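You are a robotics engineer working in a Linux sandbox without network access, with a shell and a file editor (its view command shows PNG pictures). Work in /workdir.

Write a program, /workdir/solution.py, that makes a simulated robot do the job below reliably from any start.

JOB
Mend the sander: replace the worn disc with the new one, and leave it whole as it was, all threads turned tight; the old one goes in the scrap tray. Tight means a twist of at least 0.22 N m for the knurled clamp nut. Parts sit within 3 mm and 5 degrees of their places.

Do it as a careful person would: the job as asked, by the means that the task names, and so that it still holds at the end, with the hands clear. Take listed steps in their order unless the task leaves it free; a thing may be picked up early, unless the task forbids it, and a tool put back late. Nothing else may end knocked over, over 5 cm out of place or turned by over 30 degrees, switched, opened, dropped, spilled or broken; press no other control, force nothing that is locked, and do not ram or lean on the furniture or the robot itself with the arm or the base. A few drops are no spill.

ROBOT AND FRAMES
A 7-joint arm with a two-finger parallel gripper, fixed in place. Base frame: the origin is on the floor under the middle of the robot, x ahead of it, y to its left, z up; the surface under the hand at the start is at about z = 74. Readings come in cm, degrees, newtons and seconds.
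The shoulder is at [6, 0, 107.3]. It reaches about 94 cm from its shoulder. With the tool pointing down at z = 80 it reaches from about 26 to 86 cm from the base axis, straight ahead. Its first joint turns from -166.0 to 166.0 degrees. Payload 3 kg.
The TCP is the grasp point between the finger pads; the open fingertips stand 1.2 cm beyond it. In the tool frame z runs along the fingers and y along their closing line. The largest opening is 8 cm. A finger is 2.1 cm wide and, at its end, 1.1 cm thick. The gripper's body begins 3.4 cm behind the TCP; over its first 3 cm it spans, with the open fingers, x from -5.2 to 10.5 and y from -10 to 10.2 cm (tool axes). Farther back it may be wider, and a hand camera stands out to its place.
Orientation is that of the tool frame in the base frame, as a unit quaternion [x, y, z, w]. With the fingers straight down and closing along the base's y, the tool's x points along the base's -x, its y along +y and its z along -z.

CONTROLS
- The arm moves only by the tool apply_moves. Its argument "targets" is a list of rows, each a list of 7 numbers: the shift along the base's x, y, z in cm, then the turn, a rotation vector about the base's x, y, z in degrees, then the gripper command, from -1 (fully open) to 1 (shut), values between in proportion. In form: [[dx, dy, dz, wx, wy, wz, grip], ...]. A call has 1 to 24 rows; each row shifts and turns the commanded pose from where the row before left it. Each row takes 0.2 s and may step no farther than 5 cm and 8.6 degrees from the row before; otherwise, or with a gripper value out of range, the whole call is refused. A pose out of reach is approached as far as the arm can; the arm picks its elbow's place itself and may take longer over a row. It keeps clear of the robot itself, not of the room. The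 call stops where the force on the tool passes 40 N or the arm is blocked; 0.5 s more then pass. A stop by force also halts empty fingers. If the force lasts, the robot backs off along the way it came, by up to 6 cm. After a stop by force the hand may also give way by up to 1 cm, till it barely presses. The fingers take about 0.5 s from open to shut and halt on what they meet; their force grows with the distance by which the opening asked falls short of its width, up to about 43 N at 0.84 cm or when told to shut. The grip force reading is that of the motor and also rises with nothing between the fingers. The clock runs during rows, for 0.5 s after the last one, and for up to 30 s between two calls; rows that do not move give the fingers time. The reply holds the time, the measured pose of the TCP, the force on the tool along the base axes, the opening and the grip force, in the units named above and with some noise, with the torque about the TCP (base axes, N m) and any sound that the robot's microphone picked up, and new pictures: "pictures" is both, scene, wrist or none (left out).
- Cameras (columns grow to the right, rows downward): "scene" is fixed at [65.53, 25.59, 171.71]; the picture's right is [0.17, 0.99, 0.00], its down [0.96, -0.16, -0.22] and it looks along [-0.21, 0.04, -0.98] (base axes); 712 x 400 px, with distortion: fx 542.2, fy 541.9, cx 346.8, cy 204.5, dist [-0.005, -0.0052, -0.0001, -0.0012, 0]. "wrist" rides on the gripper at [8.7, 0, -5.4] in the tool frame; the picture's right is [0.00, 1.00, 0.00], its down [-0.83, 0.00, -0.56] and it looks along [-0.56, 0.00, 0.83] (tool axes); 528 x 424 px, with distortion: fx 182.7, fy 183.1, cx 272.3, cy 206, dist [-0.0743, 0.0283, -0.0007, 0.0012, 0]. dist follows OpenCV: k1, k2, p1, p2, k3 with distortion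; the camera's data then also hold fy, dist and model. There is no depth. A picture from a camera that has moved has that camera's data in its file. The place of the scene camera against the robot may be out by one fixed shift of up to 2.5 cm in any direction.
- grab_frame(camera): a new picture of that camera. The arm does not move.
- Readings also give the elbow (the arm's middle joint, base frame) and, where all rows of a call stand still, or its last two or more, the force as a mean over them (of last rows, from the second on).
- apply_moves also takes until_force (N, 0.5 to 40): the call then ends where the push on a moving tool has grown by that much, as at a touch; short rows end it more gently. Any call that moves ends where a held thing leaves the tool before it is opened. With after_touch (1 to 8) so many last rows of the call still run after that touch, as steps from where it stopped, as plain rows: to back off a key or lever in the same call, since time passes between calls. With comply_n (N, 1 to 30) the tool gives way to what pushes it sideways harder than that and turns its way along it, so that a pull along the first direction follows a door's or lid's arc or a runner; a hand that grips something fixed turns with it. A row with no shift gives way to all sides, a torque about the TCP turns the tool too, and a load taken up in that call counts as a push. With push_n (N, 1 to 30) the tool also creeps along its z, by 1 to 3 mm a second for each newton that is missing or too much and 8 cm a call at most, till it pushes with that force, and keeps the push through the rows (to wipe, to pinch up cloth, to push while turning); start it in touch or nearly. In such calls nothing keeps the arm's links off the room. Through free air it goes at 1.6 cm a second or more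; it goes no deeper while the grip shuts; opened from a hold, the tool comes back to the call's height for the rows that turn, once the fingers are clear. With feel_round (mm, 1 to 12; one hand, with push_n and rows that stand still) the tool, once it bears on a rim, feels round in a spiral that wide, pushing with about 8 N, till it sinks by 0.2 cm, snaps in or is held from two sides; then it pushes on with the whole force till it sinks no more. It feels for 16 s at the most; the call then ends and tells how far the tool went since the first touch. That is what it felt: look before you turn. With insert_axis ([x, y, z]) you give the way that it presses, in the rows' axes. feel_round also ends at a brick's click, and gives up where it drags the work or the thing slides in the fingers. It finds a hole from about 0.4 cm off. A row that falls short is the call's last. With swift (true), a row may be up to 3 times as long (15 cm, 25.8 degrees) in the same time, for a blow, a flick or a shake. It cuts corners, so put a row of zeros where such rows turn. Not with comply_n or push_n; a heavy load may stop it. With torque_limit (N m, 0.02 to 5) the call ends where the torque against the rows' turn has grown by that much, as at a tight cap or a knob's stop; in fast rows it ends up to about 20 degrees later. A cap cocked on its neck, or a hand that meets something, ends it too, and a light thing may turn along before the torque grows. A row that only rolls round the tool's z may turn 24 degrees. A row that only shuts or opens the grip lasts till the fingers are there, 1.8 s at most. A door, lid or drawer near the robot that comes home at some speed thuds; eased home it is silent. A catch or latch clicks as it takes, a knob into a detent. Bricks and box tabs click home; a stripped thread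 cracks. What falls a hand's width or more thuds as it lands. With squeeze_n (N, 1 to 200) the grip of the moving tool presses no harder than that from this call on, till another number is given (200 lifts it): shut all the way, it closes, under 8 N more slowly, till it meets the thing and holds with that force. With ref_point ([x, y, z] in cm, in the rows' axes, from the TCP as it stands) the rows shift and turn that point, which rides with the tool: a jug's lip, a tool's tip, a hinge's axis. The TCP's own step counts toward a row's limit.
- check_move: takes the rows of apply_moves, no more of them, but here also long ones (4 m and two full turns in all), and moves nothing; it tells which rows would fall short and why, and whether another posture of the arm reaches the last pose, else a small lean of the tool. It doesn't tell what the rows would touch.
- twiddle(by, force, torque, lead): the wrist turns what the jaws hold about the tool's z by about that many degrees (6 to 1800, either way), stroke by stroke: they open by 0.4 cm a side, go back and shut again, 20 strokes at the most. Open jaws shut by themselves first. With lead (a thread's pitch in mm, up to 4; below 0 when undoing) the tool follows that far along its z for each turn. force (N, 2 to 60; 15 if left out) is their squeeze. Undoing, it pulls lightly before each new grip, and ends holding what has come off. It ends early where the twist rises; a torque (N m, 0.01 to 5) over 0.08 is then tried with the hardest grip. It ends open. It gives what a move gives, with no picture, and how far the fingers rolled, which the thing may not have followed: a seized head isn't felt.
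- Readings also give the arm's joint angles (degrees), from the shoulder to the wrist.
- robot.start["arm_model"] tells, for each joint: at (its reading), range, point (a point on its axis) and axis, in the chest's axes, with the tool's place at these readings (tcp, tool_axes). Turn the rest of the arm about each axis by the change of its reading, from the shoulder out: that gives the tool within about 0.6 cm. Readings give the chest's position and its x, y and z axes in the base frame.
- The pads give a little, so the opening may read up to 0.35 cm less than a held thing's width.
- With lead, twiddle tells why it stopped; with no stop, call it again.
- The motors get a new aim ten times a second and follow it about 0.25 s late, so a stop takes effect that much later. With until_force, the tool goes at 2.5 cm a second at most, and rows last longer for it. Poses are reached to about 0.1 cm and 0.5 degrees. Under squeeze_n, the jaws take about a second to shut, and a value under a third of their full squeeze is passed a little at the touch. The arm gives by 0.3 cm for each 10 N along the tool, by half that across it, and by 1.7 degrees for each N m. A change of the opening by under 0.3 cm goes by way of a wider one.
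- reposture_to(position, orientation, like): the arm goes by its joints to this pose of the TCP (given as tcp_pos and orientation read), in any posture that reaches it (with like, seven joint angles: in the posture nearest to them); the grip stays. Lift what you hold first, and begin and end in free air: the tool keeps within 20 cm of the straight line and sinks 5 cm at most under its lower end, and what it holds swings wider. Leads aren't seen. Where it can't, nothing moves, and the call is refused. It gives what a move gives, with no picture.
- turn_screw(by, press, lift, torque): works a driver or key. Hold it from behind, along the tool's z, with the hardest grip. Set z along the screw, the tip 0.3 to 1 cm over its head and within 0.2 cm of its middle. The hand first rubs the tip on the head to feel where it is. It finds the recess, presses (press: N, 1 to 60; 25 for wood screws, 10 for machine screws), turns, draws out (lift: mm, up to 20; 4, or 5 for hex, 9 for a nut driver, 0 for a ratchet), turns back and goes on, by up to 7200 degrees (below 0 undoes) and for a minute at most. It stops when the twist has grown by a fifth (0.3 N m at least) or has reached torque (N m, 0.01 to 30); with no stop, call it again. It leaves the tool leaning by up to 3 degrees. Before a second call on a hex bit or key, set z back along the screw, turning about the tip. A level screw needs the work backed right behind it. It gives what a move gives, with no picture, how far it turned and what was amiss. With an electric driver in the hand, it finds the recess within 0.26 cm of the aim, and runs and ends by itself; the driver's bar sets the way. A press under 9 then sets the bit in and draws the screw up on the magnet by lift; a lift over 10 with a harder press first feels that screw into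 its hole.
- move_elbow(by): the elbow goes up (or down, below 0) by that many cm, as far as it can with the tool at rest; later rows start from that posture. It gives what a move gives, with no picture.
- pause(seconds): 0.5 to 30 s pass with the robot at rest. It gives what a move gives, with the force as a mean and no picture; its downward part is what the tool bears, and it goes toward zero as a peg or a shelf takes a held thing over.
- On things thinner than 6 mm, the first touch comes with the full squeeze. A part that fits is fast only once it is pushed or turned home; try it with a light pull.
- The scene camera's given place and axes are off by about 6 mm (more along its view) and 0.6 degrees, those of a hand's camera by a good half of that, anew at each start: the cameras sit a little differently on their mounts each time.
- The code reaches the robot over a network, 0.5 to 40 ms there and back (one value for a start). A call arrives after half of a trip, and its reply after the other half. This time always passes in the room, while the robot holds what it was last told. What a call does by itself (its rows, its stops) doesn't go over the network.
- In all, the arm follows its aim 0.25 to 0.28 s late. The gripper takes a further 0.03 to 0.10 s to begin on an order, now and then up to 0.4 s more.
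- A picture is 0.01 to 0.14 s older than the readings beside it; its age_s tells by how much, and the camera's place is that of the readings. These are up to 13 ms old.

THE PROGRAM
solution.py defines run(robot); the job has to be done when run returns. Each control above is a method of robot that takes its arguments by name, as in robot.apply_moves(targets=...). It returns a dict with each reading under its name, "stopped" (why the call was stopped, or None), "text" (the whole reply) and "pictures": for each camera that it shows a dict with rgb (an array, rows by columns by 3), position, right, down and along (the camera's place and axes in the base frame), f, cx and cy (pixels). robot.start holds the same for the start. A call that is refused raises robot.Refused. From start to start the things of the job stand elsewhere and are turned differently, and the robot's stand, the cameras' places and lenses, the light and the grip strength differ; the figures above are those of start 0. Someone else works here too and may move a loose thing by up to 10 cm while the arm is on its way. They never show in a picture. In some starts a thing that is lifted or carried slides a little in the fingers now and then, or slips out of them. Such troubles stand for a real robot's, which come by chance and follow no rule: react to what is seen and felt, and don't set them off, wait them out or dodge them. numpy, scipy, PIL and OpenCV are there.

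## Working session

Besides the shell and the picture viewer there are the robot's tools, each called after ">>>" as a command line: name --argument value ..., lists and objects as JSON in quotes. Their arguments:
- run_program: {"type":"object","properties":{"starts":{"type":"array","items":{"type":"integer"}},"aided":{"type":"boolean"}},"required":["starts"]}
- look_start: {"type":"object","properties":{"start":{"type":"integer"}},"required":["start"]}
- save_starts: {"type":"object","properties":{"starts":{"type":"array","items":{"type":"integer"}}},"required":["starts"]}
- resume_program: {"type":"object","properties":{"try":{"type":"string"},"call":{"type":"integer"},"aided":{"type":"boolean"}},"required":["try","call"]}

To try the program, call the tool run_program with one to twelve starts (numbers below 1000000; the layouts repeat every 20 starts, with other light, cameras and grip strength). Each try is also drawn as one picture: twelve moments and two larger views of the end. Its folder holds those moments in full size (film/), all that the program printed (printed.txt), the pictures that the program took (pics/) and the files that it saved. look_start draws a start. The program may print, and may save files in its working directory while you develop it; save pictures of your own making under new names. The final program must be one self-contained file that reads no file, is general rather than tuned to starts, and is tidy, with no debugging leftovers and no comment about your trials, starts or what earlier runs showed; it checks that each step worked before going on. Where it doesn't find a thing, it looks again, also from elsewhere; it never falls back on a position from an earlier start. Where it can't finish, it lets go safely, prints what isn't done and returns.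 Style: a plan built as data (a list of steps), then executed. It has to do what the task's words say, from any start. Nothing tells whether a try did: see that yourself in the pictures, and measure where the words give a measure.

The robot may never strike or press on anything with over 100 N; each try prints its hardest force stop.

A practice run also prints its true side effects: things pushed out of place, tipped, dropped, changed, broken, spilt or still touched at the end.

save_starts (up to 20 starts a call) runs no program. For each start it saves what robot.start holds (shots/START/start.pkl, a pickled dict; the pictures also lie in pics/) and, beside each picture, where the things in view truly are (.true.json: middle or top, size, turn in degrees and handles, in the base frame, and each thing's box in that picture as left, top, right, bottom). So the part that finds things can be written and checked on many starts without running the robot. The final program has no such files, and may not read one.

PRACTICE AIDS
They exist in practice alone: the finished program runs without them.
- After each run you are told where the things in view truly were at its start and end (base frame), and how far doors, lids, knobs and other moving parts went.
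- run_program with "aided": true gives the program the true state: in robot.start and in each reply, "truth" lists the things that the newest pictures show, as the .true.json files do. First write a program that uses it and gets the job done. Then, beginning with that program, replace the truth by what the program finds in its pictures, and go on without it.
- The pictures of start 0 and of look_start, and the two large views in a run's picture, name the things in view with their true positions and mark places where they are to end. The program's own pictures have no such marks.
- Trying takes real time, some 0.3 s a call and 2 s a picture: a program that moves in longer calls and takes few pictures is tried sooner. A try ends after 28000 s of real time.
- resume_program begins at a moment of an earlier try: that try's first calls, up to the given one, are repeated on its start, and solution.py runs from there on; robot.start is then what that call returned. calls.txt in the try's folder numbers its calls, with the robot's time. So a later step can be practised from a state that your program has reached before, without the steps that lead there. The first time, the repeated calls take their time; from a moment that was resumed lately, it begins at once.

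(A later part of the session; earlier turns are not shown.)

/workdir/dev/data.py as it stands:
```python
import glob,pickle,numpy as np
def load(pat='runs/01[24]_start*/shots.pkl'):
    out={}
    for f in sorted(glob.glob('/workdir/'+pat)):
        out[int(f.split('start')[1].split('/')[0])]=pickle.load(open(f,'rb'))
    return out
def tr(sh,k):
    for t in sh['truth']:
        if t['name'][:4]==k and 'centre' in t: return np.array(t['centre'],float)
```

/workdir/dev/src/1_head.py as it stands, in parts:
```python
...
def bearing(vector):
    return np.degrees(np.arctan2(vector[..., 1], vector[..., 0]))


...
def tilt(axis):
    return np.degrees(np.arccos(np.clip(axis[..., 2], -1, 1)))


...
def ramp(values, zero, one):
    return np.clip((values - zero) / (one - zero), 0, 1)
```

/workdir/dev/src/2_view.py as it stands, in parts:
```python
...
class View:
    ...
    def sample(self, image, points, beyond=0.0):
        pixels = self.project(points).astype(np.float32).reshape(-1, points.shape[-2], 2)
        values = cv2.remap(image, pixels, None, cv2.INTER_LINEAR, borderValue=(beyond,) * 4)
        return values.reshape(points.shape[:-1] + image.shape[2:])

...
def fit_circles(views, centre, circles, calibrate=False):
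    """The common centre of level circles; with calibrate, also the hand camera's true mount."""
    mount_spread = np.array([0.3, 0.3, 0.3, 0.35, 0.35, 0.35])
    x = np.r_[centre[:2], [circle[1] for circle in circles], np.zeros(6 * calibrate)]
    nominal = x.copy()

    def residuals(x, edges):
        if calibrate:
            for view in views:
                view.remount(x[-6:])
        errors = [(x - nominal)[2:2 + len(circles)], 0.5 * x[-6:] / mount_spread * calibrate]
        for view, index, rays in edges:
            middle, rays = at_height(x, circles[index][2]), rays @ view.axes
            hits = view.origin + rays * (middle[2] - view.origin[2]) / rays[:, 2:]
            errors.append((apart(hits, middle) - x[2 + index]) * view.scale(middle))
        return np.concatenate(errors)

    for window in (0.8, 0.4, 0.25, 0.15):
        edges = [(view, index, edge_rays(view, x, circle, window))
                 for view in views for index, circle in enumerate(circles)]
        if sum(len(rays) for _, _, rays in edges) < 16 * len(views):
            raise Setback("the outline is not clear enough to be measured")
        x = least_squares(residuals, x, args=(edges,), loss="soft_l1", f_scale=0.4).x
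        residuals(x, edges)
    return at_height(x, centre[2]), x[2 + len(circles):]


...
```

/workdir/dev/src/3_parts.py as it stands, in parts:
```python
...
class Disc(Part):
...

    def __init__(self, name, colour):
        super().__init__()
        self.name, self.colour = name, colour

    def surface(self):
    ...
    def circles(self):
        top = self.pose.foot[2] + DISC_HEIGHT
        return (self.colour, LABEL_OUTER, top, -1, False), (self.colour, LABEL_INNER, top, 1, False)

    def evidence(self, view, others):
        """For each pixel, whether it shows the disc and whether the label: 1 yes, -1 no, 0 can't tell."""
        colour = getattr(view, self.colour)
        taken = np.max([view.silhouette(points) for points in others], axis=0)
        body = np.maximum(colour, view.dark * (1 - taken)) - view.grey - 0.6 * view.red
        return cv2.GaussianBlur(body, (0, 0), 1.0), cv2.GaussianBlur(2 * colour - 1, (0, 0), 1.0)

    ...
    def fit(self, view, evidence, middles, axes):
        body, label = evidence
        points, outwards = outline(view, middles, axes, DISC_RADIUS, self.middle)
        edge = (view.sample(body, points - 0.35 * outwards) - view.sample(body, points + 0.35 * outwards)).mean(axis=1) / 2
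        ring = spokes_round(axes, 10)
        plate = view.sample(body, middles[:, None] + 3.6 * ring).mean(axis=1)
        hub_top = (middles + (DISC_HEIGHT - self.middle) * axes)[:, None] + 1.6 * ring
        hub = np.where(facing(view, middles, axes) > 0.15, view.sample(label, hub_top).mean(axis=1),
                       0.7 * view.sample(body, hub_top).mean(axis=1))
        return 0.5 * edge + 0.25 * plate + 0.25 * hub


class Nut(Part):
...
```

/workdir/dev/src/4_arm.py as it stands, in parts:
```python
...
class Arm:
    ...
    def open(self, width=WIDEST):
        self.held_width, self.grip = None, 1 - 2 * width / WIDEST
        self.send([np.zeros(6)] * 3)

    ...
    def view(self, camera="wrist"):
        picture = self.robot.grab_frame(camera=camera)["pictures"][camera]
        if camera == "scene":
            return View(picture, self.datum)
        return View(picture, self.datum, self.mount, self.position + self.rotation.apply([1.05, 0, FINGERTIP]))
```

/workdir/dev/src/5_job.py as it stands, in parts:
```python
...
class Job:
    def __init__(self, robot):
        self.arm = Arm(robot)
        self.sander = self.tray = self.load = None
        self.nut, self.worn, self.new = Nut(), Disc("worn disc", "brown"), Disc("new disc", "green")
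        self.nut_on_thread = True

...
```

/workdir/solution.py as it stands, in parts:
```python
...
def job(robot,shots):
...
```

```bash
        arm.move(foot + offset + 4.0 * backwards, grasp.attitude)
        if not arm.feel(foot + offset + 0.2 * level * backwards - arm.position, force=4, step=0.4):
            arm.settle(foot + offset, grasp.attitude)
        elif np.linalg.norm(foot + offset - arm.position) < 1.2:
            arm.feel(0.25 * backwards, force=8)
            level = False
        else:
            raise Setback(f"the fingers met something above the {part.name}")
        arm.shut(grasp.width)
        self.take_load(part, Pose(foot, axis), square=level and tilt(backwards) < 1)

    def take_load(self, part, pose, square):
        into_tool = self.arm.rotation.inv()
        self.load = Load(part, into_tool.apply(pose.foot - self.arm.position), into_tool.apply(pose.axis), square)
        part.pose = None

    def carried(self, attitude):
        """For the held part at an attitude: its middle from the TCP, and how far it hangs below the TCP."""
        part = self.load.part
        foot, axis = attitude.rotation().apply([self.load.foot, self.load.axis])
        return foot + part.middle * axis, part.radius * np.hypot(*axis[:2]) - min(foot[2], foot[2] + 2 * part.middle * axis[2])

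    def carry_to(self, place, attitude):
        """Lifts the held part clear of the spindle and brings its middle over a place."""
        middle, hang = self.carried(attitude)
        z = max(SPINDLE_TIP, NUT_SEAT) + 2.0 + max(hang, self.carried(self.arm.attitude)[1])
        self.rise(z)
        self.arm.move(at_height(place - middle, z), attitude)

    def laying_attitude(self, yaw):
        """Upright; or leaning, so that a part that is held on edge falls right way up."""
        axis = upright(0).rotation().apply(self.load.axis)
        if axis[2] > 0.7:
            return upright(yaw)
        pitch, roll = 22 * normalised(axis[:2]) * (-1, 1)
        return Attitude(yaw, pitch, roll)

    def lay_down(self, place, yaw, floor, lowest_hand=BENCH):
        """Lowers the held part until it touches the floor or the hand can go no lower, and lets go."""
        arm, part, attitude = self.arm, self.load.part, self.laying_attitude(yaw)
        self.carry_to(place, attitude)
        touch = floor + self.carried(attitude)[1]
        arm.move(at_height(arm.position, max(touch + 2.5, lowest_hand)), attitude, step=2.5, until_force=None)
        lowest = max(touch - 0.8, lowest_hand)
        if not arm.feel((lowest - arm.position[2]) * UP, force=3) and lowest > lowest_hand:
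            raise Setback(f"there is nothing under the {part.name}")
        part.place(Pose(at_height(arm.position + self.carried(attitude)[0], floor), UP))
        if attitude.pitch or attitude.roll:
            part.pose = None
        self.load = None
        arm.open(part.opening)
        self.rise()

    def free_spot(self, part):
        """A bare patch of the bench for a part, within easy reach and with room for the hand: (place, yaw)."""
        places = grid(self.on_axis(BENCH), 36, 0.5)
        busy = np.max([ramp(np.hypot(*np.gradient(np.log(view.sample(view.light, places, np.nan) + 0.05))), 0.03, 0.06)
                       for view in self.survey], axis=0)
        room = cv2.distanceTransform((busy < 0.5).astype(np.uint8), cv2.DIST_L2, 5) * 0.5
        obstacles = self.obstacles(part)
        best, best_merit = None, -np.inf
        for place, bare in zip(places[::4, ::4].reshape(-1, 3), room[::4, ::4].ravel()):
            distance, position = apart(place, self.sander.centre), place + part.grip_height * UP
            bare = min(bare, apart(obstacles, place).min()) - part.radius
            if bare < 1.5 or distance > 24 or self.arm.slack(position) < 4 or apart(place, self.arm.shoulder) < 32:
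                continue
            for yaw in self.arm.yaws(place, 20):
                body = clearance(position, upright(yaw).rotation().as_matrix(), WIDEST, obstacles)[0]
                merit = min(bare, 7) + min(body, 3) - distance / 3 - abs(yaw - self.arm.attitude.yaw) / 200
                if body > 1.5 and merit > best_merit:
                    best, best_merit = (place, yaw), merit
        if best is None:
            raise Setback("there is no free spot on the bench")
        return best

    def lay_aside(self):
        self.lay_down(*self.free_spot(self.load.part), BENCH)

    def grip_squarely(self, part):
        """Ends holding a part upright and in the middle of the fingers, laying it aside first if need be."""
        for _ in range(4):
            self.pick_up(part)
            if self.load.square:
                return
            self.lay_aside()
        raise Setback(f"the {part.name} cannot be gripped squarely")

    def make_safe(self):
        """Empties the hand, without dropping anything, and lifts it clear."""
        try:
            if self.load and self.arm.held_width:
                self.lay_aside()
        finally:
            if self.load:
                self.load.part.last_seen = self.arm.position
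            self.load = None
            self.arm.open(min(WIDEST, max(self.arm.reading["grip_width"] + 1.5, 3.0)))
            self.rise()

    # ------------------------------------------------------------ the nut on its thread

    def touch_nut(self):
        """The height of the top of the nut on the spindle, felt with shut fingers."""
        arm = self.arm
        attitude = upright(arm.attitude.yaw)
        arm.grip = 1.0
        arm.move(self.on_axis(NUT_TOP + FINGERTIP + 2.0), attitude)
        if not arm.feel(-4.0 * UP, force=2, step=0.1):
            raise Setback("the nut is not to be felt on the spindle")
        top = arm.position[2] - FINGERTIP
        arm.move(arm.position + 1.5 * UP, attitude)
        return top

    def grip_on_spindle(self, z, yaw):
        arm = self.arm
        arm.open(self.nut.opening)
        if arm.position[2] > z + 0.5:
            arm.move(self.on_axis(arm.position[2]), upright(yaw))
        arm.move(self.on_axis(z), upright(yaw), step=1.0)
        arm.settle(self.on_axis(z), upright(yaw))
        arm.shut(self.nut.grip_width)

    def nut_holds(self):
        """Tries the gripped nut with a light pull; if it comes away, the hand keeps it."""
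        self.nut_on_thread = self.arm.feel(0.6 * UP, force=5)
        return self.nut_on_thread

    def unscrew(self, top):
        arm, z = self.arm, top - 0.3
        for _ in range(24):
            self.grip_on_spindle(z, arm.outward(self.sander.centre) - 45)
            if arm.screw(180, 20, torque_limit=1.0):
                raise Setback("the nut does not turn")
            z += PITCH / 2
            if not self.nut_holds():
                return self.take_load(self.nut, Pose(self.on_axis(arm.position[2] + 0.3 - NUT_HEIGHT), UP), square=True)
        raise Setback("the nut does not come off")

    def start_thread(self):
        """Sets the held nut on the spindle's tip and turns it until the thread has it; returns the hand's height."""
        arm = self.arm
        attitude = upright(arm.outward(self.sander.centre) + 135)
        self.carry_to(self.sander.centre, attitude)
        for _ in range(3):
            arm.move(self.on_axis(SPINDLE_TIP + self.nut.grip_height + 1.5), attitude)
            arm.settle(self.on_axis(arm.position[2]), attitude)
            if not arm.feel(-2.4 * UP, force=3, step=0.1):
                raise Setback("the nut missed the spindle")
            arm.screw(-180, 12, torque_limit=TIGHT / 2)
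            z = arm.position[2]
            if self.nut_holds():
                self.load = None
                return z
        raise Setback("the thread does not take the nut")

    # ------------------------------------------------------------ the steps

    def find_the_work(self):
        arm = self.arm
        for sweep in (None, 0, 40, 80, 40, 0, -40, -80):
            if sweep is not None:
                arm.move(at_height(arm.shoulder + 45 * direction(float(sweep)), TRAVEL + 19), upright(sweep))
            for camera in ("scene", "wrist"):
                score, place = match_rings(arm.view(camera), SANDER_PATTERN, arm.shoulder + [20, 0, 0], 80)
                if score < 0.3:
                    continue
                view = self.overview(place)
                score, place = match_rings(view, SANDER_PATTERN, place, 10)
                if score >= 0.3:
                    self.sander, self.survey = Fixture(place, 0.0), [view]
                    return
        raise Setback("the sander is not to be seen")

    def measure_the_sander(self):
        arm, overview = self.arm, self.survey[0]
        views = self.look_round(self.sander.centre, TRAVEL, -3, 4)
        matches = [match_rings(view, SANDER_PATTERN, self.sander.centre, 5) for view in views]
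        if min(score for score, _ in matches) < 0.2:
            raise Setback("the sander does not show from all sides")
        self.sander = Fixture(np.mean([place for _, place in matches], axis=0), 0.0)
        arm.datum += self.touch_nut() - NUT_TOP
        views.append(overview)
        for view in views:
            view.datum = arm.datum
            view.remount(np.zeros(6))
        centre, arm.mount = fit_circles(views, self.sander.centre, SANDER_CIRCLES, calibrate=True)
        self.sander = Fixture(centre, sander_heading(views, centre))
        self.nut.place(Pose(self.on_axis(NUT_SEAT), UP))
        self.worn.place(Pose(self.on_axis(SEAT), UP))

    def find_tray_and_disc(self):
        sides = self.sander.centre + 22 * direction(self.sander.heading + np.array([0, 180, 90, -90]))
        for side in [None, *sides]:
            view = self.survey[0] if side is None else self.overview(side)
            self.tray = self.tray or fit_tray([view], self.sander.centre)
            score, place = match_rings(view, NEW_DISC_PATTERN, self.sander.centre, 45)
            if score > 0.5:
                self.new.place(Pose(at_height(place, BENCH), UP))
            if self.tray and self.new.pose:
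                return
        raise Setback("the new disc is not to be seen" if self.tray else "the scrap tray is not to be seen")

    def take_off_the_nut(self):
        if self.nut_on_thread:
            self.unscrew(self.touch_nut())
        else:
            self.pick_up(self.nut)
        self.lay_aside()

    def scrap_the_worn_disc(self):
        if self.worn.pose is None:
            self.locate(self.worn)
        if not self.in_tray(self.worn):
            self.pick_up(self.worn)
            outward = self.arm.outward(self.tray.centre)
            yaw = outward - 45 + (self.tray.heading + 90 - outward + 45) % 180
            self.lay_down(self.tray.centre, yaw, TRAY_FLOOR, lowest_hand=TRAY_RIM - 2.4)
            self.worn.pose = None
            self.locate(self.worn)
        if not self.in_tray(self.worn):
            raise Setback("the worn disc does not lie in the tray")

    def in_tray(self, part):
        points = part.surface()
        return outside(points, self.tray, TRAY_WIDTH, TRAY_LENGTH).max() < 0.8 and points[:, 2].max() < TRAY_RIM + 0.5

    def fit_the_new_disc(self):
        arm = self.arm
        self.grip_squarely(self.new)
        attitude = upright(np.clip(arm.attitude.yaw, *arm.yaws(self.sander.centre, 20)[[1, -2]]))
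        self.carry_to(self.sander.centre, attitude)
        arm.settle(self.on_axis(arm.position[2]), attitude)
        seated = SEAT + self.new.grip_height
        arm.feel((seated - 0.6 - arm.position[2]) * UP, force=5, step=0.2)
        if arm.position[2] > seated + 0.3:
            arm.send([np.zeros(6)] * 6, push_n=8, feel_round=3)
        if arm.position[2] > seated + 1.3:
            raise Setback("the new disc does not go over the spindle")
        self.load = None
        self.new.place(Pose(self.on_axis(SEAT), UP))
        arm.open()
        self.rise()
        centre, _ = fit_circles([self.look_again(self.new)], self.new.pose.foot, self.new.circles())
        if apart(centre, self.sander.centre) > 0.3:
            self.new.pose = None
            raise Setback("the new disc does not sit on its flange")
        self.new.place(Pose(self.on_axis(SEAT), UP))

    def screw_on_the_nut(self):
        arm = self.arm
        if self.nut_on_thread:
            self.unscrew(self.touch_nut())
            self.lay_aside()
        self.grip_squarely(self.nut)
        z = min(self.start_thread(), SPINDLE_TIP + self.nut.grip_height - 0.2)
        for _ in range(24):
            self.grip_on_spindle(z, arm.outward(self.sander.centre) + 135)
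            if arm.screw(-180, 12, torque_limit=TIGHT / 2):
                break
            z = max(z - PITCH / 2, NUT_TOP - 0.4)
        arm.open(self.nut.opening)
        arm.move(self.on_axis(NUT_TOP + FINGERTIP + 2.0))
        if abs(self.touch_nut() - NUT_TOP) > 0.2:
            raise Setback("the nut stopped before it was down on the disc")
        self.nut.place(Pose(self.on_axis(NUT_SEAT), UP))

    def tighten_the_nut(self):
        arm = self.arm
        for _ in range(2):
            self.grip_on_spindle(NUT_TOP - 0.3, arm.outward(self.sander.centre) + 135)
            if not arm.screw(-60, 2, torque_limit=TIGHT):
                raise Setback("the nut is not tight yet")
        arm.open(self.nut.opening)

    def check_and_withdraw(self):
        self.rise()
        self.overview(self.sander.centre)


PLAN = [
    ("find the sander", Job.find_the_work),
    ("measure the sander", Job.measure_the_sander),
    ("find the scrap tray and the new disc", Job.find_tray_and_disc),
    ("take off the clamp nut and lay it on the bench", Job.take_off_the_nut),
    ("put the worn disc into the scrap tray", Job.scrap_the_worn_disc),
    ("fit the new disc", Job.fit_the_new_disc),
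    ("screw the clamp nut on", Job.screw_on_the_nut),
    ("tighten the clamp nut", Job.tighten_the_nut),
    ("check the work and take the hand away", Job.check_and_withdraw),
]


def perform(job, title, action):
    """Tries one step until it has worked; tells whether it has."""
    for _ in range(ATTEMPTS):
        try:
            action(job)
            return True
        except (Setback, job.arm.robot.Refused) as setback:
            print(f"While trying to {title}: {setback}.")
        try:
            job.make_safe()
        except (Setback, job.arm.robot.Refused) as setback:
            print(f"While freeing the hand: {setback}.")
    return False


def run(robot):
    job = Job(robot)
    for index, (title, action) in enumerate(PLAN):
        if not perform(job, title, action):
            print("Not done: " + "; ".join(title for title, _ in PLAN[index:]) + ".")
            return
    print("Done: the new disc is on, the nut is tight and the worn disc is in the scrap tray.")
E
sed -i 's/, step=2.5, until_force=None)/, step=2.5)/' 5_job.py
cat > /workdir/dev/t2.py <<'E'
import sys,glob,json,time; sys.path.insert(0,'/workdir/dev')
from data import *
exec(''.join(open(f).read() for f in sorted(glob.glob('/workdir/dev/src/[1-5]_*.py'))))
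np.set_printoptions(precision=2,suppress=True,linewidth=200)
def mk(x,mount=np.zeros(6)):
    return View(x['pic'],0,mount,np.array(x['tcp'])+Rotation.from_quat(x['quat']).apply([1.05,0,1.2]))
class R: start={'chest position':[0,0,107.3]}
for s,S in load().items():
    S=[x for x in S if x['cam']=='wrist']
    V=[mk(x) for x in S if x['tag'] in('sander','survey')]
    w=tr(S[0],'worn')
    p=np.mean([match_rings(v,SANDER_PATTERN,w,5)[1] for v in V[1:]],axis=0)
    c,m=fit_circles(V,p,SANDER_CIRCLES,True)
    j=Job(R); j.sander=Fixture(c,sander_heading(V,c)); j.tray=fit_tray(V[:1],c); o='%d %s'%(s,(c-w)[:2])
    for part,k,tags in((j.new,'new ',('over_new ','near_new ')),(j.nut,'knur',('over_knur','near_knur')),(j.worn,'worn',('no_nut',)),(j.new,'new ',('new_on',))):
        X=[[x for x in S if x['tag']==t][-1] for t in tags if any(x['tag']==t for x in S)]
        if not X: continue
        t=tr(X[-1],k); part.place(Pose(t-part.height/2*UP,UP)); vs=[mk(x,m) for x in X]; o+=' | '+k
        for v in vs:
            e=part.evidence(v,j.others(part)); o+=' %.2f'%part.score([v],[e],part.last_seen[None],UP[None])[0]
            q=part.confirm(v,j.others(part)); o+='(%.2f)'%(apart(q.foot,t) if q else 9)
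        if k!='worn': o+=' %s'%(fit_circles(vs,t,part.circles())[0]-t)[:2]
        part.pose=None
    print(o)
    if s in(9,11):
        X=[x for x in S if x['tag'] in('lost','bare')]; t0=time.time(); sc,q=j.worn.search([mk(x,m) for x in X],j.others(j.worn),c,18)
        print('   worn',sc,q.foot+1.4*q.axis,tilt(q.axis),tr(X[0],'worn'),time.time()-t0)
    if s in(2,4,7,9):
        X=[x for x in S if x['tag'] in('over_knur','near_knur','new_on')]; t0=time.time(); sc,q=j.nut.search([mk(x,m) for x in X],j.others(j.nut),c,18)
        print('   nut',sc,q.foot+.9*q.axis,tilt(q.axis),tr(X[-1],'knur'),time.time()-t0)
E
python /workdir/dev/t2.py
```

```text
Traceback (most recent call last):
  File "/workdir/dev/t2.py", line 22, in <module>
    if k!='worn': o+=' %s'%(fit_circles(vs,t,part.circles())[0]-t)[:2]
                            ~~~~~~~~~~~^^^^^^^^^^^^^^^^^^^^^
  File "<string>", line 278, in fit_circles
  File "<string>", line 266, in residuals
ValueError: operands could not be broadcast together with shapes (4,) (6,) 
```

```bash
cd /workdir/dev/src; python - <<'E'
s=open('2_view.py').read()
s=s.replace('''    mount_spread = np.array([0.3, 0.3, 0.3, 0.35, 0.35, 0.35])
    x = np.r_[centre[:2], [circle[1] for circle in circles], np.zeros(6 * calibrate)]
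    nominal = x.copy()
''','''    x = nominal = np.r_[centre[:2], [circle[1] for circle in circles], np.zeros(6 * calibrate)]
    stiffness = np.r_[0, 0, np.ones(len(circles)), np.full(6 * calibrate, 1.5)]
''')
s=s.replace('''        errors = [(x - nominal)[2:2 + len(circles)], 0.5 * x[-6:] / mount_spread * calibrate]
''','''        errors = [stiffness * (x - nominal)]
''')
open('2_view.py','w').write(s)
E
python /workdir/dev/t2.py
```

```text
1 [ 0.   -0.07] | new  0.90(0.02) 0.74(0.14) [-0.09 -0.08] | knur 0.83(0.11) 0.86(0.05) [-0.06 -0.08] | worn 0.87(0.15) | new  0.71(0.10) [ 0.01 -0.05]
2 [-0.09  0.05] | new  0.89(0.22) 0.85(0.23) [-0.05 -0.02] | knur 0.76(0.25) 0.85(0.00) [-0.1   0.02] | worn 0.88(0.14) | new  0.63(0.28) [-0.04 -0.02]
   nut 0.8490352604482574 [55.45 57.7  74.89] 6.830674869909888 [55.5 57.6 74.9] 7.030361175537109
3 [-0.03  0.04] | new  0.94(0.04) 0.85(0.16) [ 0.03 -0.03] | knur 0.83(0.07) 0.85(0.07) [-0.05  0.01] | worn 0.90(0.12) | new  0.65(0.15) [0.03 0.02]
4 [ 0.   -0.03] | new  0.92(0.09) 0.77(0.29) [-0.01 -0.01] | knur 0.76(0.10) 0.76(0.14) [ 0.01 -0.06] | worn 0.85(0.14) | new  0.65(0.18) [-0.1   0.05]
   nut 0.8518609515391904 [51.87 51.38 74.78] 1.3417840737848084 [51.9 51.5 74.9] 6.399611711502075
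10 [-0.04 -0.1 ] | new  0.93(0.09) 0.79(0.16) [ 0.04 -0.01] | knur 0.84(0.07) 0.83(0.11) [ 0.01 -0.04] | worn 0.88(0.18) | new  0.68(0.24) [-0.    0.04]
11 [-0.09  0.04] | new  0.90(0.12) 0.84(0.11) [-0.07  0.09] | knur 0.79(0.14) 0.85(0.05) [-0.06  0.05] | worn 0.85(0.15) | new  0.66(0.23) [-0.09  0.06]
   worn 0.790174 [35.61 51.87 73.82] 176.88572182741183 [53.3 24.3 78.6] 1.318037748336792
12 [ 0.05 -0.02] | new  0.93(0.14) 0.79(0.23) [-0.05 -0.  ] | knur 0.80(0.11) 0.85(0.08) [-0.07 -0.11] | worn 0.88(0.04) | new  0.69(0.16) [0.02 0.05]
13 [ 0.02 -0.01] | new  0.92(0.05) 0.83(0.14) [ 0.09 -0.05] | knur 0.90(0.11) 0.87(0.10) [-0.02 -0.09] | worn 0.88(0.07) | new  0.70(0.09) [ 0.17 -0.03]
14 [-0.03  0.03] | new  0.94(0.11) 0.83(0.08) [ 0.12 -0.05] | knur 0.83(0.00) 0.85(0.11) [-0.05  0.09] | worn 0.91(0.10) | new  0.68(0.07) [0.13 0.03]
15 [ 0.02 -0.03] | new  0.96(0.07) 0.82(0.06) [0.08 0.02] | knur 0.88(0.05) 0.75(0.15) [ 0.05 -0.02] | worn 0.84(0.09) | new  0.67(0.13) [0.07 0.01]
17 [-0.09  0.01] | new  0.94(0.12) 0.81(0.23) [-0.02 -0.06] | knur 0.72(0.18) 0.85(0.11) [-0.15 -0.05] | worn 0.84(0.19) | new  0.68(0.16) [0.01 0.02]
5 [-0.01  0.  ] | new  0.92(0.04) 0.80(0.10) [-0.03  0.12] | knur 0.78(0.02) 0.81(0.11) [-0.03 -0.08] | worn 0.86(0.07) | new  0.69(0.16) [-0.07  0.11]
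6 [-0.1  -0.07] | new  0.94(0.10) 0.79(0.17) [ 0.03 -0.01] | knur 0.80(0.11) 0.59(0.10) [-0.1  -0.01] | worn 0.83(0.23) | new  0.65(0.13) [ 0.06 -0.05]
7 [0.04 0.06] | new  0.89(0.12) 0.81(0.08) [0.02 0.04] | knur 0.82(0.10) 0.80(0.17) [0.02 0.  ] | worn 0.88(0.05) | new  0.63(0.10) [0.09 0.02]
   nut 0.8586396596883831 [55.46 57.55 74.79] 176.80391277922547 [55.4 57.6 74.9] 7.125004529953003
8 [-0.02 -0.04] | new  0.96(0.00) 0.82(0.18) [ 0.06 -0.05] | knur 0.78(0.10) 0.74(0.14) [-0.04 -0.05] | worn 0.91(0.10) | new  0.67(0.18) [ 0.04 -0.04]
9 [0.01 0.03] | new  0.90(0.14) 0.79(0.16) [ 0.13 -0.02] | knur 0.82(0.05) 0.84(0.05) [0.01 0.03] | worn 0.88(0.06) | new  0.66(0.10) [ 0.1  -0.03]
   worn 0.88427305 [52.42 30.51 81.16] 21.59298947010834 [52.3 30.1 81.2] 1.4370808601379395
   nut 0.8649339306381937 [58.18 52.36 74.9 ] 174.34951486057025 [58.1 52.4 74.9] 6.219355344772339
```

```bash
cd /workdir/dev/src; python - <<'E'
s=open('3_parts.py').read()
s=s.replace('''    def __init__(self, name, colour):
        super().__init__()
        self.name, self.colour = name, colour
''','''    def __init__(self, name, label_colour, rim_colour):
        super().__init__()
        self.name, self.label_colour, self.rim_colour = name, label_colour, rim_colour
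''')
s=s.replace('''(self.colour, LABEL_OUTER, top, -1, False), (self.colour, LABEL_INNER''','''(self.label_colour, LABEL_OUTER, top, -1, False), (self.label_colour, LABEL_INNER''')
s=s.replace('''        """For each pixel, whether it shows the disc and whether the label: 1 yes, -1 no, 0 can't tell."""
        colour = getattr(view, self.colour)
''','''        """For each pixel, whether it shows the disc and whether the label: 1 yes, -1 no, 0 can't tell."""
        colour = getattr(view, self.label_colour)
''')
s=s.replace('''        return 0.5 * edge + 0.25 * plate + 0.25 * hub
''','''        rim = view.sample(getattr(view, self.rim_colour), points - 0.6 * outwards).mean(axis=1)
        return (0.5 * edge + 0.25 * plate + 0.25 * hub) * (0.4 + 0.6 * ramp(rim, 0.1, 0.6))
''')
open('3_parts.py','w').write(s)
s=open('5_job.py').read()
s=s.replace('''        self.nut, self.worn, self.new = Nut(), Disc("worn disc", "brown"), Disc("new disc", "green")
''','''        self.nut = Nut()
        self.worn = Disc("worn disc", label_colour="brown", rim_colour="brown")
        self.new = Disc("new disc", label_colour="green", rim_colour="dark")
''')
open('5_job.py','w').write(s)
E
cat > /workdir/dev/wrap.py <<'E'


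# ======== dev wrapper ========
import pickle,sys,traceback,time,os,random as _random
np.set_printoptions(precision=2,suppress=True,linewidth=200)
_LOG=[];_SHOTS=[];_T={};_S={'depth':0,'job':None,'searches':[]}
def _log(*a): _LOG.append('  '*_S['depth']+' '.join(str(x) for x in a))
class _Proxy:
    def __init__(s,r): s.r=r; s.start=r.start; s.Refused=r.Refused; s.last=r.start; s.drop=None; s.n=0
    def upd(s,l):
        s.n+=1
        for t in l.get('truth',[]): _T[t['name'][:4]]=t
    def apply_moves(s,targets,**k):
        if s.drop is not None and targets[0][6]==1 and 'until_force' not in k and 'torque_limit' not in k:
            j=_S['job']; p=np.array(s.last['tcp_pos']); q=p+np.cumsum(np.array(targets)[:,:3],axis=0)
            hit=[i for i in range(len(q)) if s.drop(q[i])]
            if hit:
                i=hit[0]; lo=q[i-1] if i else p
                f=min(f for f in np.linspace(0,1,21) if s.drop(lo+(q[i]-lo)*f) or f==1)
                s.r.apply_moves(targets=targets[:i]+[[x*f for x in targets[i][:6]]+[1]]); s.drop=None
                s.r.apply_moves(targets=[[0]*6+[-.9]]); l=s.r.apply_moves(targets=[[0,0,1.5,0,0,0,-.9]]*3+[[0]*6+[1]]*3); _log('INJECTED DROP at',l['tcp_pos']); s.last=l; s.upd(l); return l
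        l=s.r.apply_moves(targets=targets,**k); s.last=l; s.upd(l)
        if l['stopped'] or 'heard' in l['text']: _log('#%d'%s.n,'t',l['clock'],l['tcp_pos'],'w',l['grip_width'],'F',l['force'],'T',l['ft_torque'][2],(l['stopped'] or '')[:50],[x for x in l['text'].split('\n') if 'heard' in x])
        return l
    def grab_frame(s,camera):
        l=s.r.grab_frame(camera=camera); s.upd(l)
        _SHOTS.append(dict(cam=camera,pic=l['pictures'][camera],tcp=s.last['tcp_pos'],quat=s.last['orientation'],truth=l.get('truth',[]),n=s.n)); return l
    def __getattr__(s,k): return getattr(s.r,k)
def _fmt(x):
    if isinstance(x,Part): return x.name
    if isinstance(x,Pose): return 'Pose(%s tilt %.0f az %.0f)'%(x.foot,tilt(x.axis),bearing(x.axis))
    if isinstance(x,tuple): return '('+','.join(_fmt(y) for y in x)+')'
    if isinstance(x,(View,list)): return '.'
    if isinstance(x,(float,np.floating)): return '%.2f'%x
    return str(x)
def _truth(name):
    t=_T.get({'clamp nut':'knur'}.get(name,name[:4])); return 'TRUE %s tilt %s'%(t['centre'],t['tilt']) if t and 'centre' in t else ''
def _wrap(cls,name):
    f=getattr(cls,name)
    def g(s,*a,**k):
        i=len(_LOG); _log(name,*map(_fmt,a),'#%d t %.0f'%(_S['px'].n,_S['px'].last['clock'])); _S['depth']+=1
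        if name=='search':
            j=_S['job']; _S['searches'].append(dict(part=s.name,shots=list(range(len(_SHOTS)-len(a[0]),len(_SHOTS))),others=a[1],near=a[2],mount=j.arm.mount,datum=j.arm.datum,sander=tuple(j.sander),tray=tuple(j.tray),truth=dict(_T)))
        if name=='carry_to' and 'HOOK' in globals(): HOOK(s,*a)
        try:
            r=f(s,*a,**k)
            if r is not None: _LOG[i]+=' -> '+_fmt(r)
            if name in('search','confirm'):
                q=r[1] if name=='search' else r
                _LOG[i]+=' centre %s '%(q and q.foot+q.axis*s.height/2)+_truth(s.name)
            if name=='take_load': _LOG[i]+=' w %.2f '%s.arm.held_width+_truth(a[0].name)
            return r
        except Setback as e: _LOG[i]+=' !! %s'%e; raise
        finally: _S['depth']-=1
    setattr(cls,name,g)
for _n in 'locate best_grasp pick_up take_load carry_to lay_down free_spot make_safe touch_nut unscrew start_thread'.split(): _wrap(Job,_n)
for _n in('search','confirm'): _wrap(Part,_n)
_perform=perform
def perform(job,title,action):
    _S['job']=job; _log('==',title,'#%d'%_S['px'].n); r=_perform(job,title,action)
    if 'tray and' in title: _log('sander',job.sander,'tray',job.tray,'mount',job.arm.mount,'datum',job.arm.datum,_truth('worn'))
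    return r
_run=run
def run(robot):
    _S['px']=_Proxy(robot)
    try: _run(_S['px'])
    except Exception as e: _log(traceback.format_exc()); print('CRASH',repr(e))
    finally:
        open('log.txt','w').write('\n'.join(_LOG)+'\n')
        pickle.dump(dict(shots=_SHOTS,searches=_S['searches']),open('rec.pkl','wb'))
E
cat > /workdir/dev/build.sh <<'E'
#!/bin/bash
# build.sh [final | extra files...]
cd /workdir/dev
if [ "$1" = final ]; then cat src/[1-5]_*.py > ../solution.py; else cat src/[1-5]_*.py wrap.py "$@" > ../solution.py; fi
python -m py_compile ../solution.py && wc -l ../solution.py
E
chmod +x /workdir/dev/build.sh; /workdir/dev/build.sh; rm -rf /workdir/__pycache__; python /workdir/dev/t2.py | grep -A1 '^11'
```

```text
1129 ../solution.py
11 [-0.09  0.04] | new  0.90(0.12) 0.84(0.11) [-0.07  0.09] | knur 0.79(0.14) 0.85(0.05) [-0.06  0.05] | worn 0.85(0.15) | new  0.66(0.23) [-0.09  0.06]
   worn 0.67361474 [53.21 24.28 78.56] 105.21295686481994 [53.3 24.3 78.6] 1.433234453201294
```

>>> run_program --starts '[20,21]' --aided true

```text
start 20: the program ran to its end; ended at 603 s after 317 calls; force stops 0; side effects: none; picture: runs/015_start20/film.png
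truly, at the start (base frame, cm): new disc middle [48.7, 47.2, 75.4], turned -78.0 degrees; knurled clamp nut middle [55.9, 36.1, 87.1], turned -45.0 degrees; worn disc middle [55.9, 36.1, 84.8], turned -45.0 degrees; scrap tray top [69.3, 21.2, 74.4], turned -45.0 degrees
truly, at the end (base frame, cm): new disc middle [55.9, 36.1, 84.8], turned -78.0 degrees; knurled clamp nut middle [55.9, 36.1, 87.1], turned 61.0 degrees; worn disc middle [69.1, 21.6, 75.8], turned -12.0 degrees; scrap tray top [69.3, 21.2, 74.4], turned -45.0 degrees; scrap tray middle [69.3, 21.2, 77.0], turned -45.0 degrees
While trying to put the worn disc into the scrap tray: the hand is caught on something.
While freeing the hand: there is no free spot on the bench.
Done: the new disc is on, the nut is tight and the worn disc is in the scrap tray.

start 21: the program ran to its end; ended at 860 s after 431 calls; force stops 0; side effects: none; picture: runs/015_start21/film.png
truly, at the start (base frame, cm): new disc middle [52.7, 65.9, 75.4], turned 55.0 degrees; knurled clamp nut middle [52.3, 46.7, 87.1], turned -45.0 degrees; worn disc middle [52.3, 46.7, 84.8], turned -45.0 degrees; scrap tray top [65.8, 31.8, 74.4], turned -45.0 degrees
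truly, at the end (base frame, cm): new disc middle [52.4, 46.7, 84.8], turned 37.0 degrees; knurled clamp nut middle [36.4, 56.7, 74.9], turned 54.0 degrees; worn disc middle [66.0, 31.8, 75.8], turned -91.0 degrees; scrap tray top [65.8, 31.8, 74.4], turned -45.0 degrees; scrap tray middle [65.8, 31.8, 77.0], turned -45.0 degrees
While trying to fit the new disc: the new disc is not where it was.
While trying to fit the new disc: it slipped out of the fingers.
While trying to screw the clamp nut on: it slipped out of the fingers.
While trying to screw the clamp nut on: the thread does not take the nut.
While trying to screw the clamp nut on: the nut missed the spindle.
While trying to screw the clamp nut on: the nut missed the spindle.
While trying to screw the clamp nut on: the nut missed the spindle.
While trying to screw the clamp nut on: the nut missed the spindle.
While trying to screw the clamp nut on: the thread does not take the nut.
Not done: screw the clamp nut on; tighten the clamp nut; check the work and take the hand away.
```

```bash
cd /workdir; cut -c1-220 runs/015_start20/log.txt | awk 'NR<22 || NR>28' | head -70; echo ......; sed -n '/== fit the new/,$p' runs/015_start21/log.txt | cut -c1-220 | head -75
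```

```text
== find the sander #0
== measure the sander #3
touch_nut #11 t 16 -> 88.00
  #13 t 22.5 [55.87, 36.11, 89.2] w 0.0 F [-0.3, -0.4, 0.7] T 0.02 stopped in row 23: the force on the tool changed b []
== find the scrap tray and the new disc #14
sander Fixture(centre=array([55.78, 36.09,  0.  ]), heading=np.float64(316.0)) tray Fixture(centre=array([69.55, 21.14, 74.  ]), heading=np.float64(-45.39001328198664)) mount [0.12 0.06 0.35 0.17 0.01 0.47] datum 0.0 TRU
== take off the clamp nut and lay it on the bench #14
touch_nut #14 t 23 -> 87.99
  #16 t 30.3 [55.62, 36.12, 89.19] w 0.0 F [-0.1, 0.2, -0.2] T 0.04 stopped in row 22: the force on the tool changed b []
unscrew 87.99 #17 t 31
  #25 t 47.3 [55.9, 36.05, 87.78] w 3.31 F [1.6, -1.9, -1.6] T 0.02 stopped in row 3: the force on the tool changed by []
  #34 t 63.4 [55.94, 36.05, 87.85] w 3.36 F [2.5, -2.0, -0.2] T 0.01 stopped in row 3: the force on the tool changed by []
  #43 t 79.6 [55.91, 36.06, 87.9] w 3.34 F [2.2, -1.7, 0.1] T 0.03 stopped in row 3: the force on the tool changed by []
  #49 t 92.2 [55.91, 36.06, 87.99] w 3.33 F [2.7, -1.4, -0.2] T 0.02 stopped in row 3: the force on the tool changed by []
  #54 t 103.8 [55.96, 36.05, 88.01] w 3.34 F [2.9, -1.9, -1.2] T 0.04 stopped in row 3: the force on the tool changed by []
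  #61 t 117.5 [55.96, 36.04, 88.1] w 3.34 F [4.4, 1.7, 0.3] T -0.01 stopped in row 3: the force on the tool changed by []
  #71 t 135.1 [55.94, 36.06, 88.09] w 3.33 F [3.1, -0.6, 0.4] T 0.0 stopped in row 3: the force on the tool changed by []
  #77 t 147.7 [55.98, 36.04, 88.26] w 3.32 F [5.0, 1.9, 0.1] T -0.01 stopped in row 3: the force on the tool changed by []
  #84 t 162.0 [55.96, 36.05, 88.45] w 3.31 F [2.8, -0.6, 0.7] T 0.01 stopped in row 3: the force on the tool changed by []
  #90 t 174.8 [55.86, 36.06, 88.46] w 3.32 F [1.5, -1.5, 0.6] T -0.01 stopped in row 4: the force on the tool changed by []
  #96 t 187.6 [55.93, 36.05, 88.57] w 3.33 F [2.5, -1.9, -0.1] T 0.03 stopped in row 3: the force on the tool changed by []
  best_grasp worn disc #113 t 223 -> ([55.78 36.09 86.15],(80.94,0,0),7.00,4.40)
  confirm . . #115 t 226 -> Pose([55.77 35.94 83.4 ] tilt 0 az 0) centre [55.77 35.94 84.8 ] TRUE [55.9, 36.1, 84.8] tilt 0
  confirm . . #117 t 227 -> Pose([55.76 35.97 83.4 ] tilt 0 az 0) centre [55.76 35.97 84.8 ] TRUE [55.9, 36.1, 84.8] tilt 0
  take_load worn disc Pose([55.78 36.09 83.4 ] tilt 0 az 0) #125 t 237 w 4.30 TRUE [55.8, 36.1, 84.8] tilt 0
lay_down [69.55 21.14 74.  ] 44.61 74.40 #125 t 237 !! the hand is caught on something
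  carry_to [69.55 21.14 74.  ] (44.61,0.00,0.00) #125 t 237 !! the hand is caught on something
    #126 t 239.1 [55.77, 36.19, 87.58] w 4.28 F [2.3, -1.4, 0.6] T 0.0 stopped in row 6: the force on the tool changed by []
make_safe #126 t 239 !! there is no free spot on the bench
  free_spot worn disc #126 t 239 !! there is no free spot on the bench
locate worn disc #129 t 244
  search . . [55.77 36.19 87.58] 18 #137 t 257 -> (0.77,Pose([55.84 35.98 83.38] tilt 4 az -173)) centre [55.73 35.96 84.78] TRUE [55.9, 36.0, 84.8] tilt 0
pick_up worn disc #137 t 257
  best_grasp worn disc #137 t 257 -> ([55.62 35.95 86.12],(10.83,0,0),7.00,4.40)
  confirm . . #140 t 268 -> Pose([55.79 36.08 83.38] tilt 4 az -173) centre [55.68 36.06 84.78] TRUE [55.9, 36.0, 84.8] tilt 0
  confirm . . #142 t 269 -> Pose([55.84 36.13 83.38] tilt 4 az -173) centre [55.73 36.11 84.78] TRUE [55.9, 36.0, 84.8] tilt 0
  take_load worn disc Pose([55.84 36.13 83.38] tilt 4 az -173) #150 t 279 w 4.31 TRUE [55.9, 36.1, 84.8] tilt 0
lay_down [68.97 21.47 74.  ] 45.62 74.40 #150 t 279
  carry_to [68.97 21.47 74.  ] (45.62,0.00,0.00) #150 t 279
locate worn disc #158 t 295
  search . . [69.08 21.57 74.98] 18 #166 t 308 -> (0.79,Pose([69.   21.73 74.16] tilt 4 az 78)) centre [69.02 21.83 75.56] TRUE [69.1, 21.6, 75.8] tilt 0
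== fit the new disc #166
pick_up new disc #166 t 308
  best_grasp new disc #166 t 308 -> ([48.53 47.34 76.75],(-36.94,0,0),7.00,4.40)
  confirm . . #169 t 319 -> Pose([48.63 47.24 74.  ] tilt 0 az 0) centre [48.63 47.24 75.4 ] TRUE [48.7, 47.2, 75.4] tilt 0
  confirm . . #171 t 321 -> Pose([48.59 47.31 74.  ] tilt 0 az 0) centre [48.59 47.31 75.4 ] TRUE [48.7, 47.2, 75.4] tilt 0
  take_load new disc Pose([48.65 47.26 74.  ] tilt 0 az 0) #179 t 332 w 4.25 TRUE [48.7, 47.3, 75.4] tilt 0
carry_to [55.78 36.09  0.  ] (-37.34,0.00,0.00) #179 t 332
#188 t 347.6 [55.77, 36.09, 88.52] w 4.25 F [1.7, -0.5, -0.9] T -0.02 stopped in row 20: the force on the tool changed b []
#189 t 356.1 [55.87, 36.11, 86.13] w 4.25 F [-0.6, -2.0, 0.6] T 0.01 stopped in row 6: it sank and bears again, or is h []
confirm . . #193 t 360 -> Pose([55.72 36.12 83.4 ] tilt 0 az 0) centre [55.72 36.12 84.8 ] TRUE [55.9, 36.1, 84.8] tilt 0
== screw the clamp nut on #193
pick_up clamp nut #193 t 360
  best_grasp clamp nut #193 t 360 -> ([35.78 38.14 75.6 ],(97.01,0,0),5.60,3.30)
  confirm . . #195 t 366 -> Pose([35.68 38.39 74.  ] tilt 0 az 0) centre [35.68 38.39 74.9 ] TRUE [35.8, 38.4, 74.9] tilt 0
  confirm . . #197 t 367 -> Pose([35.65 38.35 74.  ] tilt 0 az 0) centre [35.65 38.35 74.9 ] TRUE [35.8, 38.4, 74.9] tilt 0
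  take_load clamp nut Pose([35.68 38.42 74.  ] tilt 0 az 0) #205 t 378 w 3.34 TRUE [35.7, 38.4, 74.9] tilt 0
start_thread #205 t 378 -> 88.58
  carry_to [55.78 36.09  0.  ] (170.94,0.00,0.00) #205 t 378
  #215 t 395.2 [55.79, 36.09, 88.63] w 3.34 F [-0.2, -0.6, -1.6] T -0.02 stopped in row 19: the force on the tool changed b []
  #217 t 400.1 [55.92, 36.05, 88.58] w 3.34 F [3.1, -1.9, -1.2] T -0.01 stopped in row 3: the force on the tool changed by []
#296 t 570.3 [55.86, 36.06, 87.76] w 3.26 F [0.5, 0.0, 1.1] T -0.08 stopped in row 6: the torque grew by the amount as []
touch_nut #298 t 573 -> 87.99
  #300 t 578.2 [55.79, 36.07, 89.19] w 0.0 F [-0.1, 0.4, 0.0] T -0.02 stopped in row 21: the force on the tool changed b []
== tighten the clamp nut #301
#308 t 589.7 [55.81, 36.09, 87.67] w 3.28 F [-0.5, -0.1, 0.1] T -0.12 stopped in row 4: the torque grew by the amount as []
#312 t 594.5 [55.77, 36.09, 87.67] w 3.27 F [0.6, 1.3, 0.2] T -0.17 stopped in row 4: the torque grew by the amount as []
== check the work and take the hand away #313
......
== fit the new disc #125
pick_up new disc #125 t 248
  best_grasp new disc #125 t 248 -> ([52.74 65.87 76.75],(79.64,-8,0),7.00,4.40)
  confirm . . #127 t 257 -> Pose([52.73 65.89 74.  ] tilt 0 az 0) centre [52.73 65.89 75.4 ] TRUE [52.7, 65.9, 75.4] tilt 0
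  confirm . . #129 t 258 -> Pose([52.74 65.87 74.  ] tilt 0 az 0) centre [52.74 65.87 75.4 ] TRUE [52.7, 65.9, 75.4] tilt 0
  take_load new disc Pose([52.67 65.99 74.  ] tilt 0 az 0) #133 t 265 w 4.27 TRUE [52.6, 65.9, 75.4] tilt 0
free_spot new disc #133 t 265 -> ([38.3  62.71 74.  ],67.75)
lay_down [38.3  62.71 74.  ] 67.75 74.00 #133 t 265
  carry_to [38.3  62.71 74.  ] (67.75,0.00,0.00) #133 t 265
  #138 t 277.0 [38.42, 63.05, 77.4] w 4.27 F [0.8, 0.0, 0.0] T -0.03 stopped in row 20: the force on the tool changed b []
pick_up new disc #141 t 282 !! the new disc is not where it was
  best_grasp new disc #141 t 282 -> ([38.31 62.75 76.75],(107.75,0,0),7.00,4.40)
  confirm . . #143 t 285 -> Pose([38.33 62.94 74.  ] tilt 0 az 0) centre [38.33 62.94 75.4 ] TRUE [38.4, 63.0, 75.4] tilt 0
  confirm . . #145 t 287 centre None TRUE [38.3, 68.9, 75.4] tilt 0
make_safe #145 t 287
pick_up new disc #148 t 291
  locate new disc #148 t 291
    search . . [38.33 62.94 74.58] 18 #156 t 305 -> (0.91,Pose([38.37 70.33 73.84] tilt 0 az 84)) centre [38.37 70.34 75.24] TRUE [38.3, 70.3, 75.4] tilt 0
    search . . [38.37 70.33 74.42] 18 #164 t 319 -> (0.92,Pose([38.37 70.33 73.86] tilt 1 az -10)) centre [38.39 70.32 75.26] TRUE [38.3, 70.3, 75.4] tilt 0
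  best_grasp new disc #164 t 319 -> ([38.38 70.33 76.75],(110.28,0,0),7.00,4.40)
  confirm . . #166 t 328 -> Pose([38.38 70.28 74.  ] tilt 0 az 0) centre [38.38 70.28 75.4 ] TRUE [38.3, 70.3, 75.4] tilt 0
  confirm . . #168 t 330 -> Pose([38.43 70.23 74.  ] tilt 0 az 0) centre [38.43 70.23 75.4 ] TRUE [38.3, 70.3, 75.4] tilt 0
  take_load new disc Pose([38.31 70.32 74.  ] tilt 0 az 0) #173 t 337 w 4.27 TRUE [38.3, 70.3, 75.4] tilt 0
carry_to [52.3  46.71  0.  ] (110.68,0.00,0.00) #173 t 337 !! it slipped out of the fingers
  #174 t 339.9 [38.25, 70.35, 78.73] w 0.03 F [-0.5, -0.5, 0.1] T 0.02 stopped in row 7: the held thing left the tool; th []
make_safe #174 t 340
pick_up new disc #177 t 345
  locate new disc #177 t 345
    search . . [38.25 70.35 78.74] 18 #185 t 359 -> (0.92,Pose([38.27 70.09 73.86] tilt 1 az -29)) centre [38.28 70.08 75.26] TRUE [38.2, 70.1, 75.4] tilt 0
  best_grasp new disc #185 t 359 -> ([38.28 70.09 76.75],(110.27,0,0),7.00,4.40)
  confirm . . #187 t 368 -> Pose([38.29 70.1  74.  ] tilt 0 az 0) centre [38.29 70.1  75.4 ] TRUE [38.2, 70.1, 75.4] tilt 0
  confirm . . #189 t 369 -> Pose([38.28 70.12 74.  ] tilt 0 az 0) centre [38.28 70.12 75.4 ] TRUE [38.2, 70.1, 75.4] tilt 0
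  take_load new disc Pose([38.22 70.16 74.  ] tilt 0 az 0) #194 t 377 w 4.22 TRUE [38.3, 70.1, 75.4] tilt 0
carry_to [52.3  46.71  0.  ] (110.20,0.00,0.00) #194 t 377
#201 t 392.4 [52.35, 46.73, 86.14] w 4.22 F [-0.3, 0.6, -0.3] T 0.01 stopped in row 8: the force on the tool changed by []
confirm . . #205 t 397 -> Pose([52.41 46.57 83.4 ] tilt 0 az 0) centre [52.41 46.57 84.8 ] TRUE [52.4, 46.7, 84.8] tilt 0
== screw the clamp nut on #205
pick_up clamp nut #205 t 397
  best_grasp clamp nut #205 t 397 -> ([34.33 52.74 75.6 ],(86.75,0,0),5.60,3.30)
  confirm . . #207 t 400 -> Pose([34.23 52.79 74.  ] tilt 0 az 0) centre [34.23 52.79 74.9 ] TRUE [34.3, 52.8, 74.9] tilt 0
  confirm . . #209 t 402 -> Pose([34.33 52.79 74.  ] tilt 0 az 0) centre [34.33 52.79 74.9 ] TRUE [34.3, 52.8, 74.9] tilt 0
  take_load clamp nut Pose([34.27 52.8  74.  ] tilt 0 az 0) #213 t 408 w 3.31 TRUE [34.3, 52.8, 74.9] tilt 0
start_thread #213 t 408 !! it slipped out of the fingers
  carry_to [52.3  46.71  0.  ] (180.25,0.00,0.00) #213 t 408 !! it slipped out of the fingers
    #215 t 411.7 [34.21, 52.85, 89.99] w 0.03 F [0.2, -1.0, 0.4] T 0.01 stopped in row 7: the held thing left the tool; th []
make_safe #215 t 412
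pick_up clamp nut #218 t 416
  locate clamp nut #218 t 416
    search . . [34.21 52.85 90.  ] 18 #226 t 429 -> (0.79,Pose([28.02 50.6  75.63] tilt 179 az 0)) centre [28.04 50.6  74.73] TRUE [28.0, 50.6, 74.9] tilt 180
    search . . [28.04 50.6  74.73] 18 #234 t 450 -> (0.82,Pose([28.03 50.72 73.85] tilt 2 az 156)) centre [28.01 50.73 74.75] TRUE [28.0, 50.6, 74.9] tilt 180
  best_grasp clamp nut #234 t 450 -> ([28.01 50.73 75.6 ],(111.55,0,0),5.60,3.30)
  confirm . . #236 t 465 -> Pose([28.06 50.53 74.  ] tilt 0 az 0) centre [28.06 50.53 74.9 ] TRUE [28.0, 50.6, 74.9] tilt 180
  confirm . . #238 t 466 -> Pose([28.11 50.58 74.  ] tilt 0 az 0) centre [28.11 50.58 74.9 ] TRUE [28.0, 50.6, 74.9] tilt 180
  take_load clamp nut Pose([28.01 50.65 74.  ] tilt 0 az 0) #242 t 473 w 3.20 TRUE [28.0, 50.6, 74.9] tilt 180
start_thread #242 t 473 !! the thread does not take the nut
  carry_to [52.3  46.71  0.  ] (180.25,0.00,0.00) #242 t 473
  #250 t 488.9 [52.29, 46.68, 88.16] w 3.2 F [-1.0, 0.8, -0.1] T 0.04 stopped in row 24: the force on the tool changed b []
  #257 t 508.9 [52.28, 46.72, 88.13] w 3.2 F [-0.4, -0.7, 0.6] T 0.0 stopped in row 24: the force on the tool changed b []
  #263 t 526.7 [52.33, 46.73, 88.35] w 3.2 F [0.6, 0.2, 0.5] T 0.0 stopped in row 21: the force on the tool changed b []
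make_safe #265 t 532
  free_spot clamp nut #265 t 532 -> ([36.3  56.71 74.  ],6.88)
  lay_down [36.3  56.71 74.  ] 6.88 74.00 #265 t 532
    carry_to [36.3  56.71 74.  ] (6.88,0.00,0.00) #265 t 532
    #270 t 544.2 [36.31, 56.85, 76.12] w 3.2 F [-0.7, -0.7, 0.0] T -0.02 stopped in row 16: the force on the tool changed b []
pick_up clamp nut #274 t 551
  best_grasp clamp nut #274 t 551 -> ([36.34 56.81 75.6 ],(76.89,0,0),5.60,3.30)
  confirm . . #276 t 554 -> Pose([36.29 56.71 74.  ] tilt 0 az 0) centre [36.29 56.71 74.9 ] TRUE [36.3, 56.8, 74.9] tilt 180
  confirm . . #278 t 556 -> Pose([36.19 56.71 74.  ] tilt 0 az 0) centre [36.19 56.71 74.9 ] TRUE [36.3, 56.8, 74.9] tilt 180
  take_load clamp nut Pose([36.26 56.8  74.  ] tilt 0 az 0) #285 t 565 w 3.31 TRUE [36.3, 56.8, 74.9] tilt 180
start_thread #285 t 565 !! the nut missed the spindle
  carry_to [52.3  46.71  0.  ] (180.25,0.00,0.00) #285 t 565
  #295 t 583.8 [52.33, 46.76, 88.45] w 3.31 F [-0.6, 0.0, -0.6] T 0.0 stopped in row 21: the force on the tool changed b []
make_safe #305 t 606
  free_spot clamp nut #305 t 606 -> ([34.3  52.71 74.  ],166.77)
  lay_down [34.3  52.71 74.  ] 166.77 74.00 #305 t 606
```

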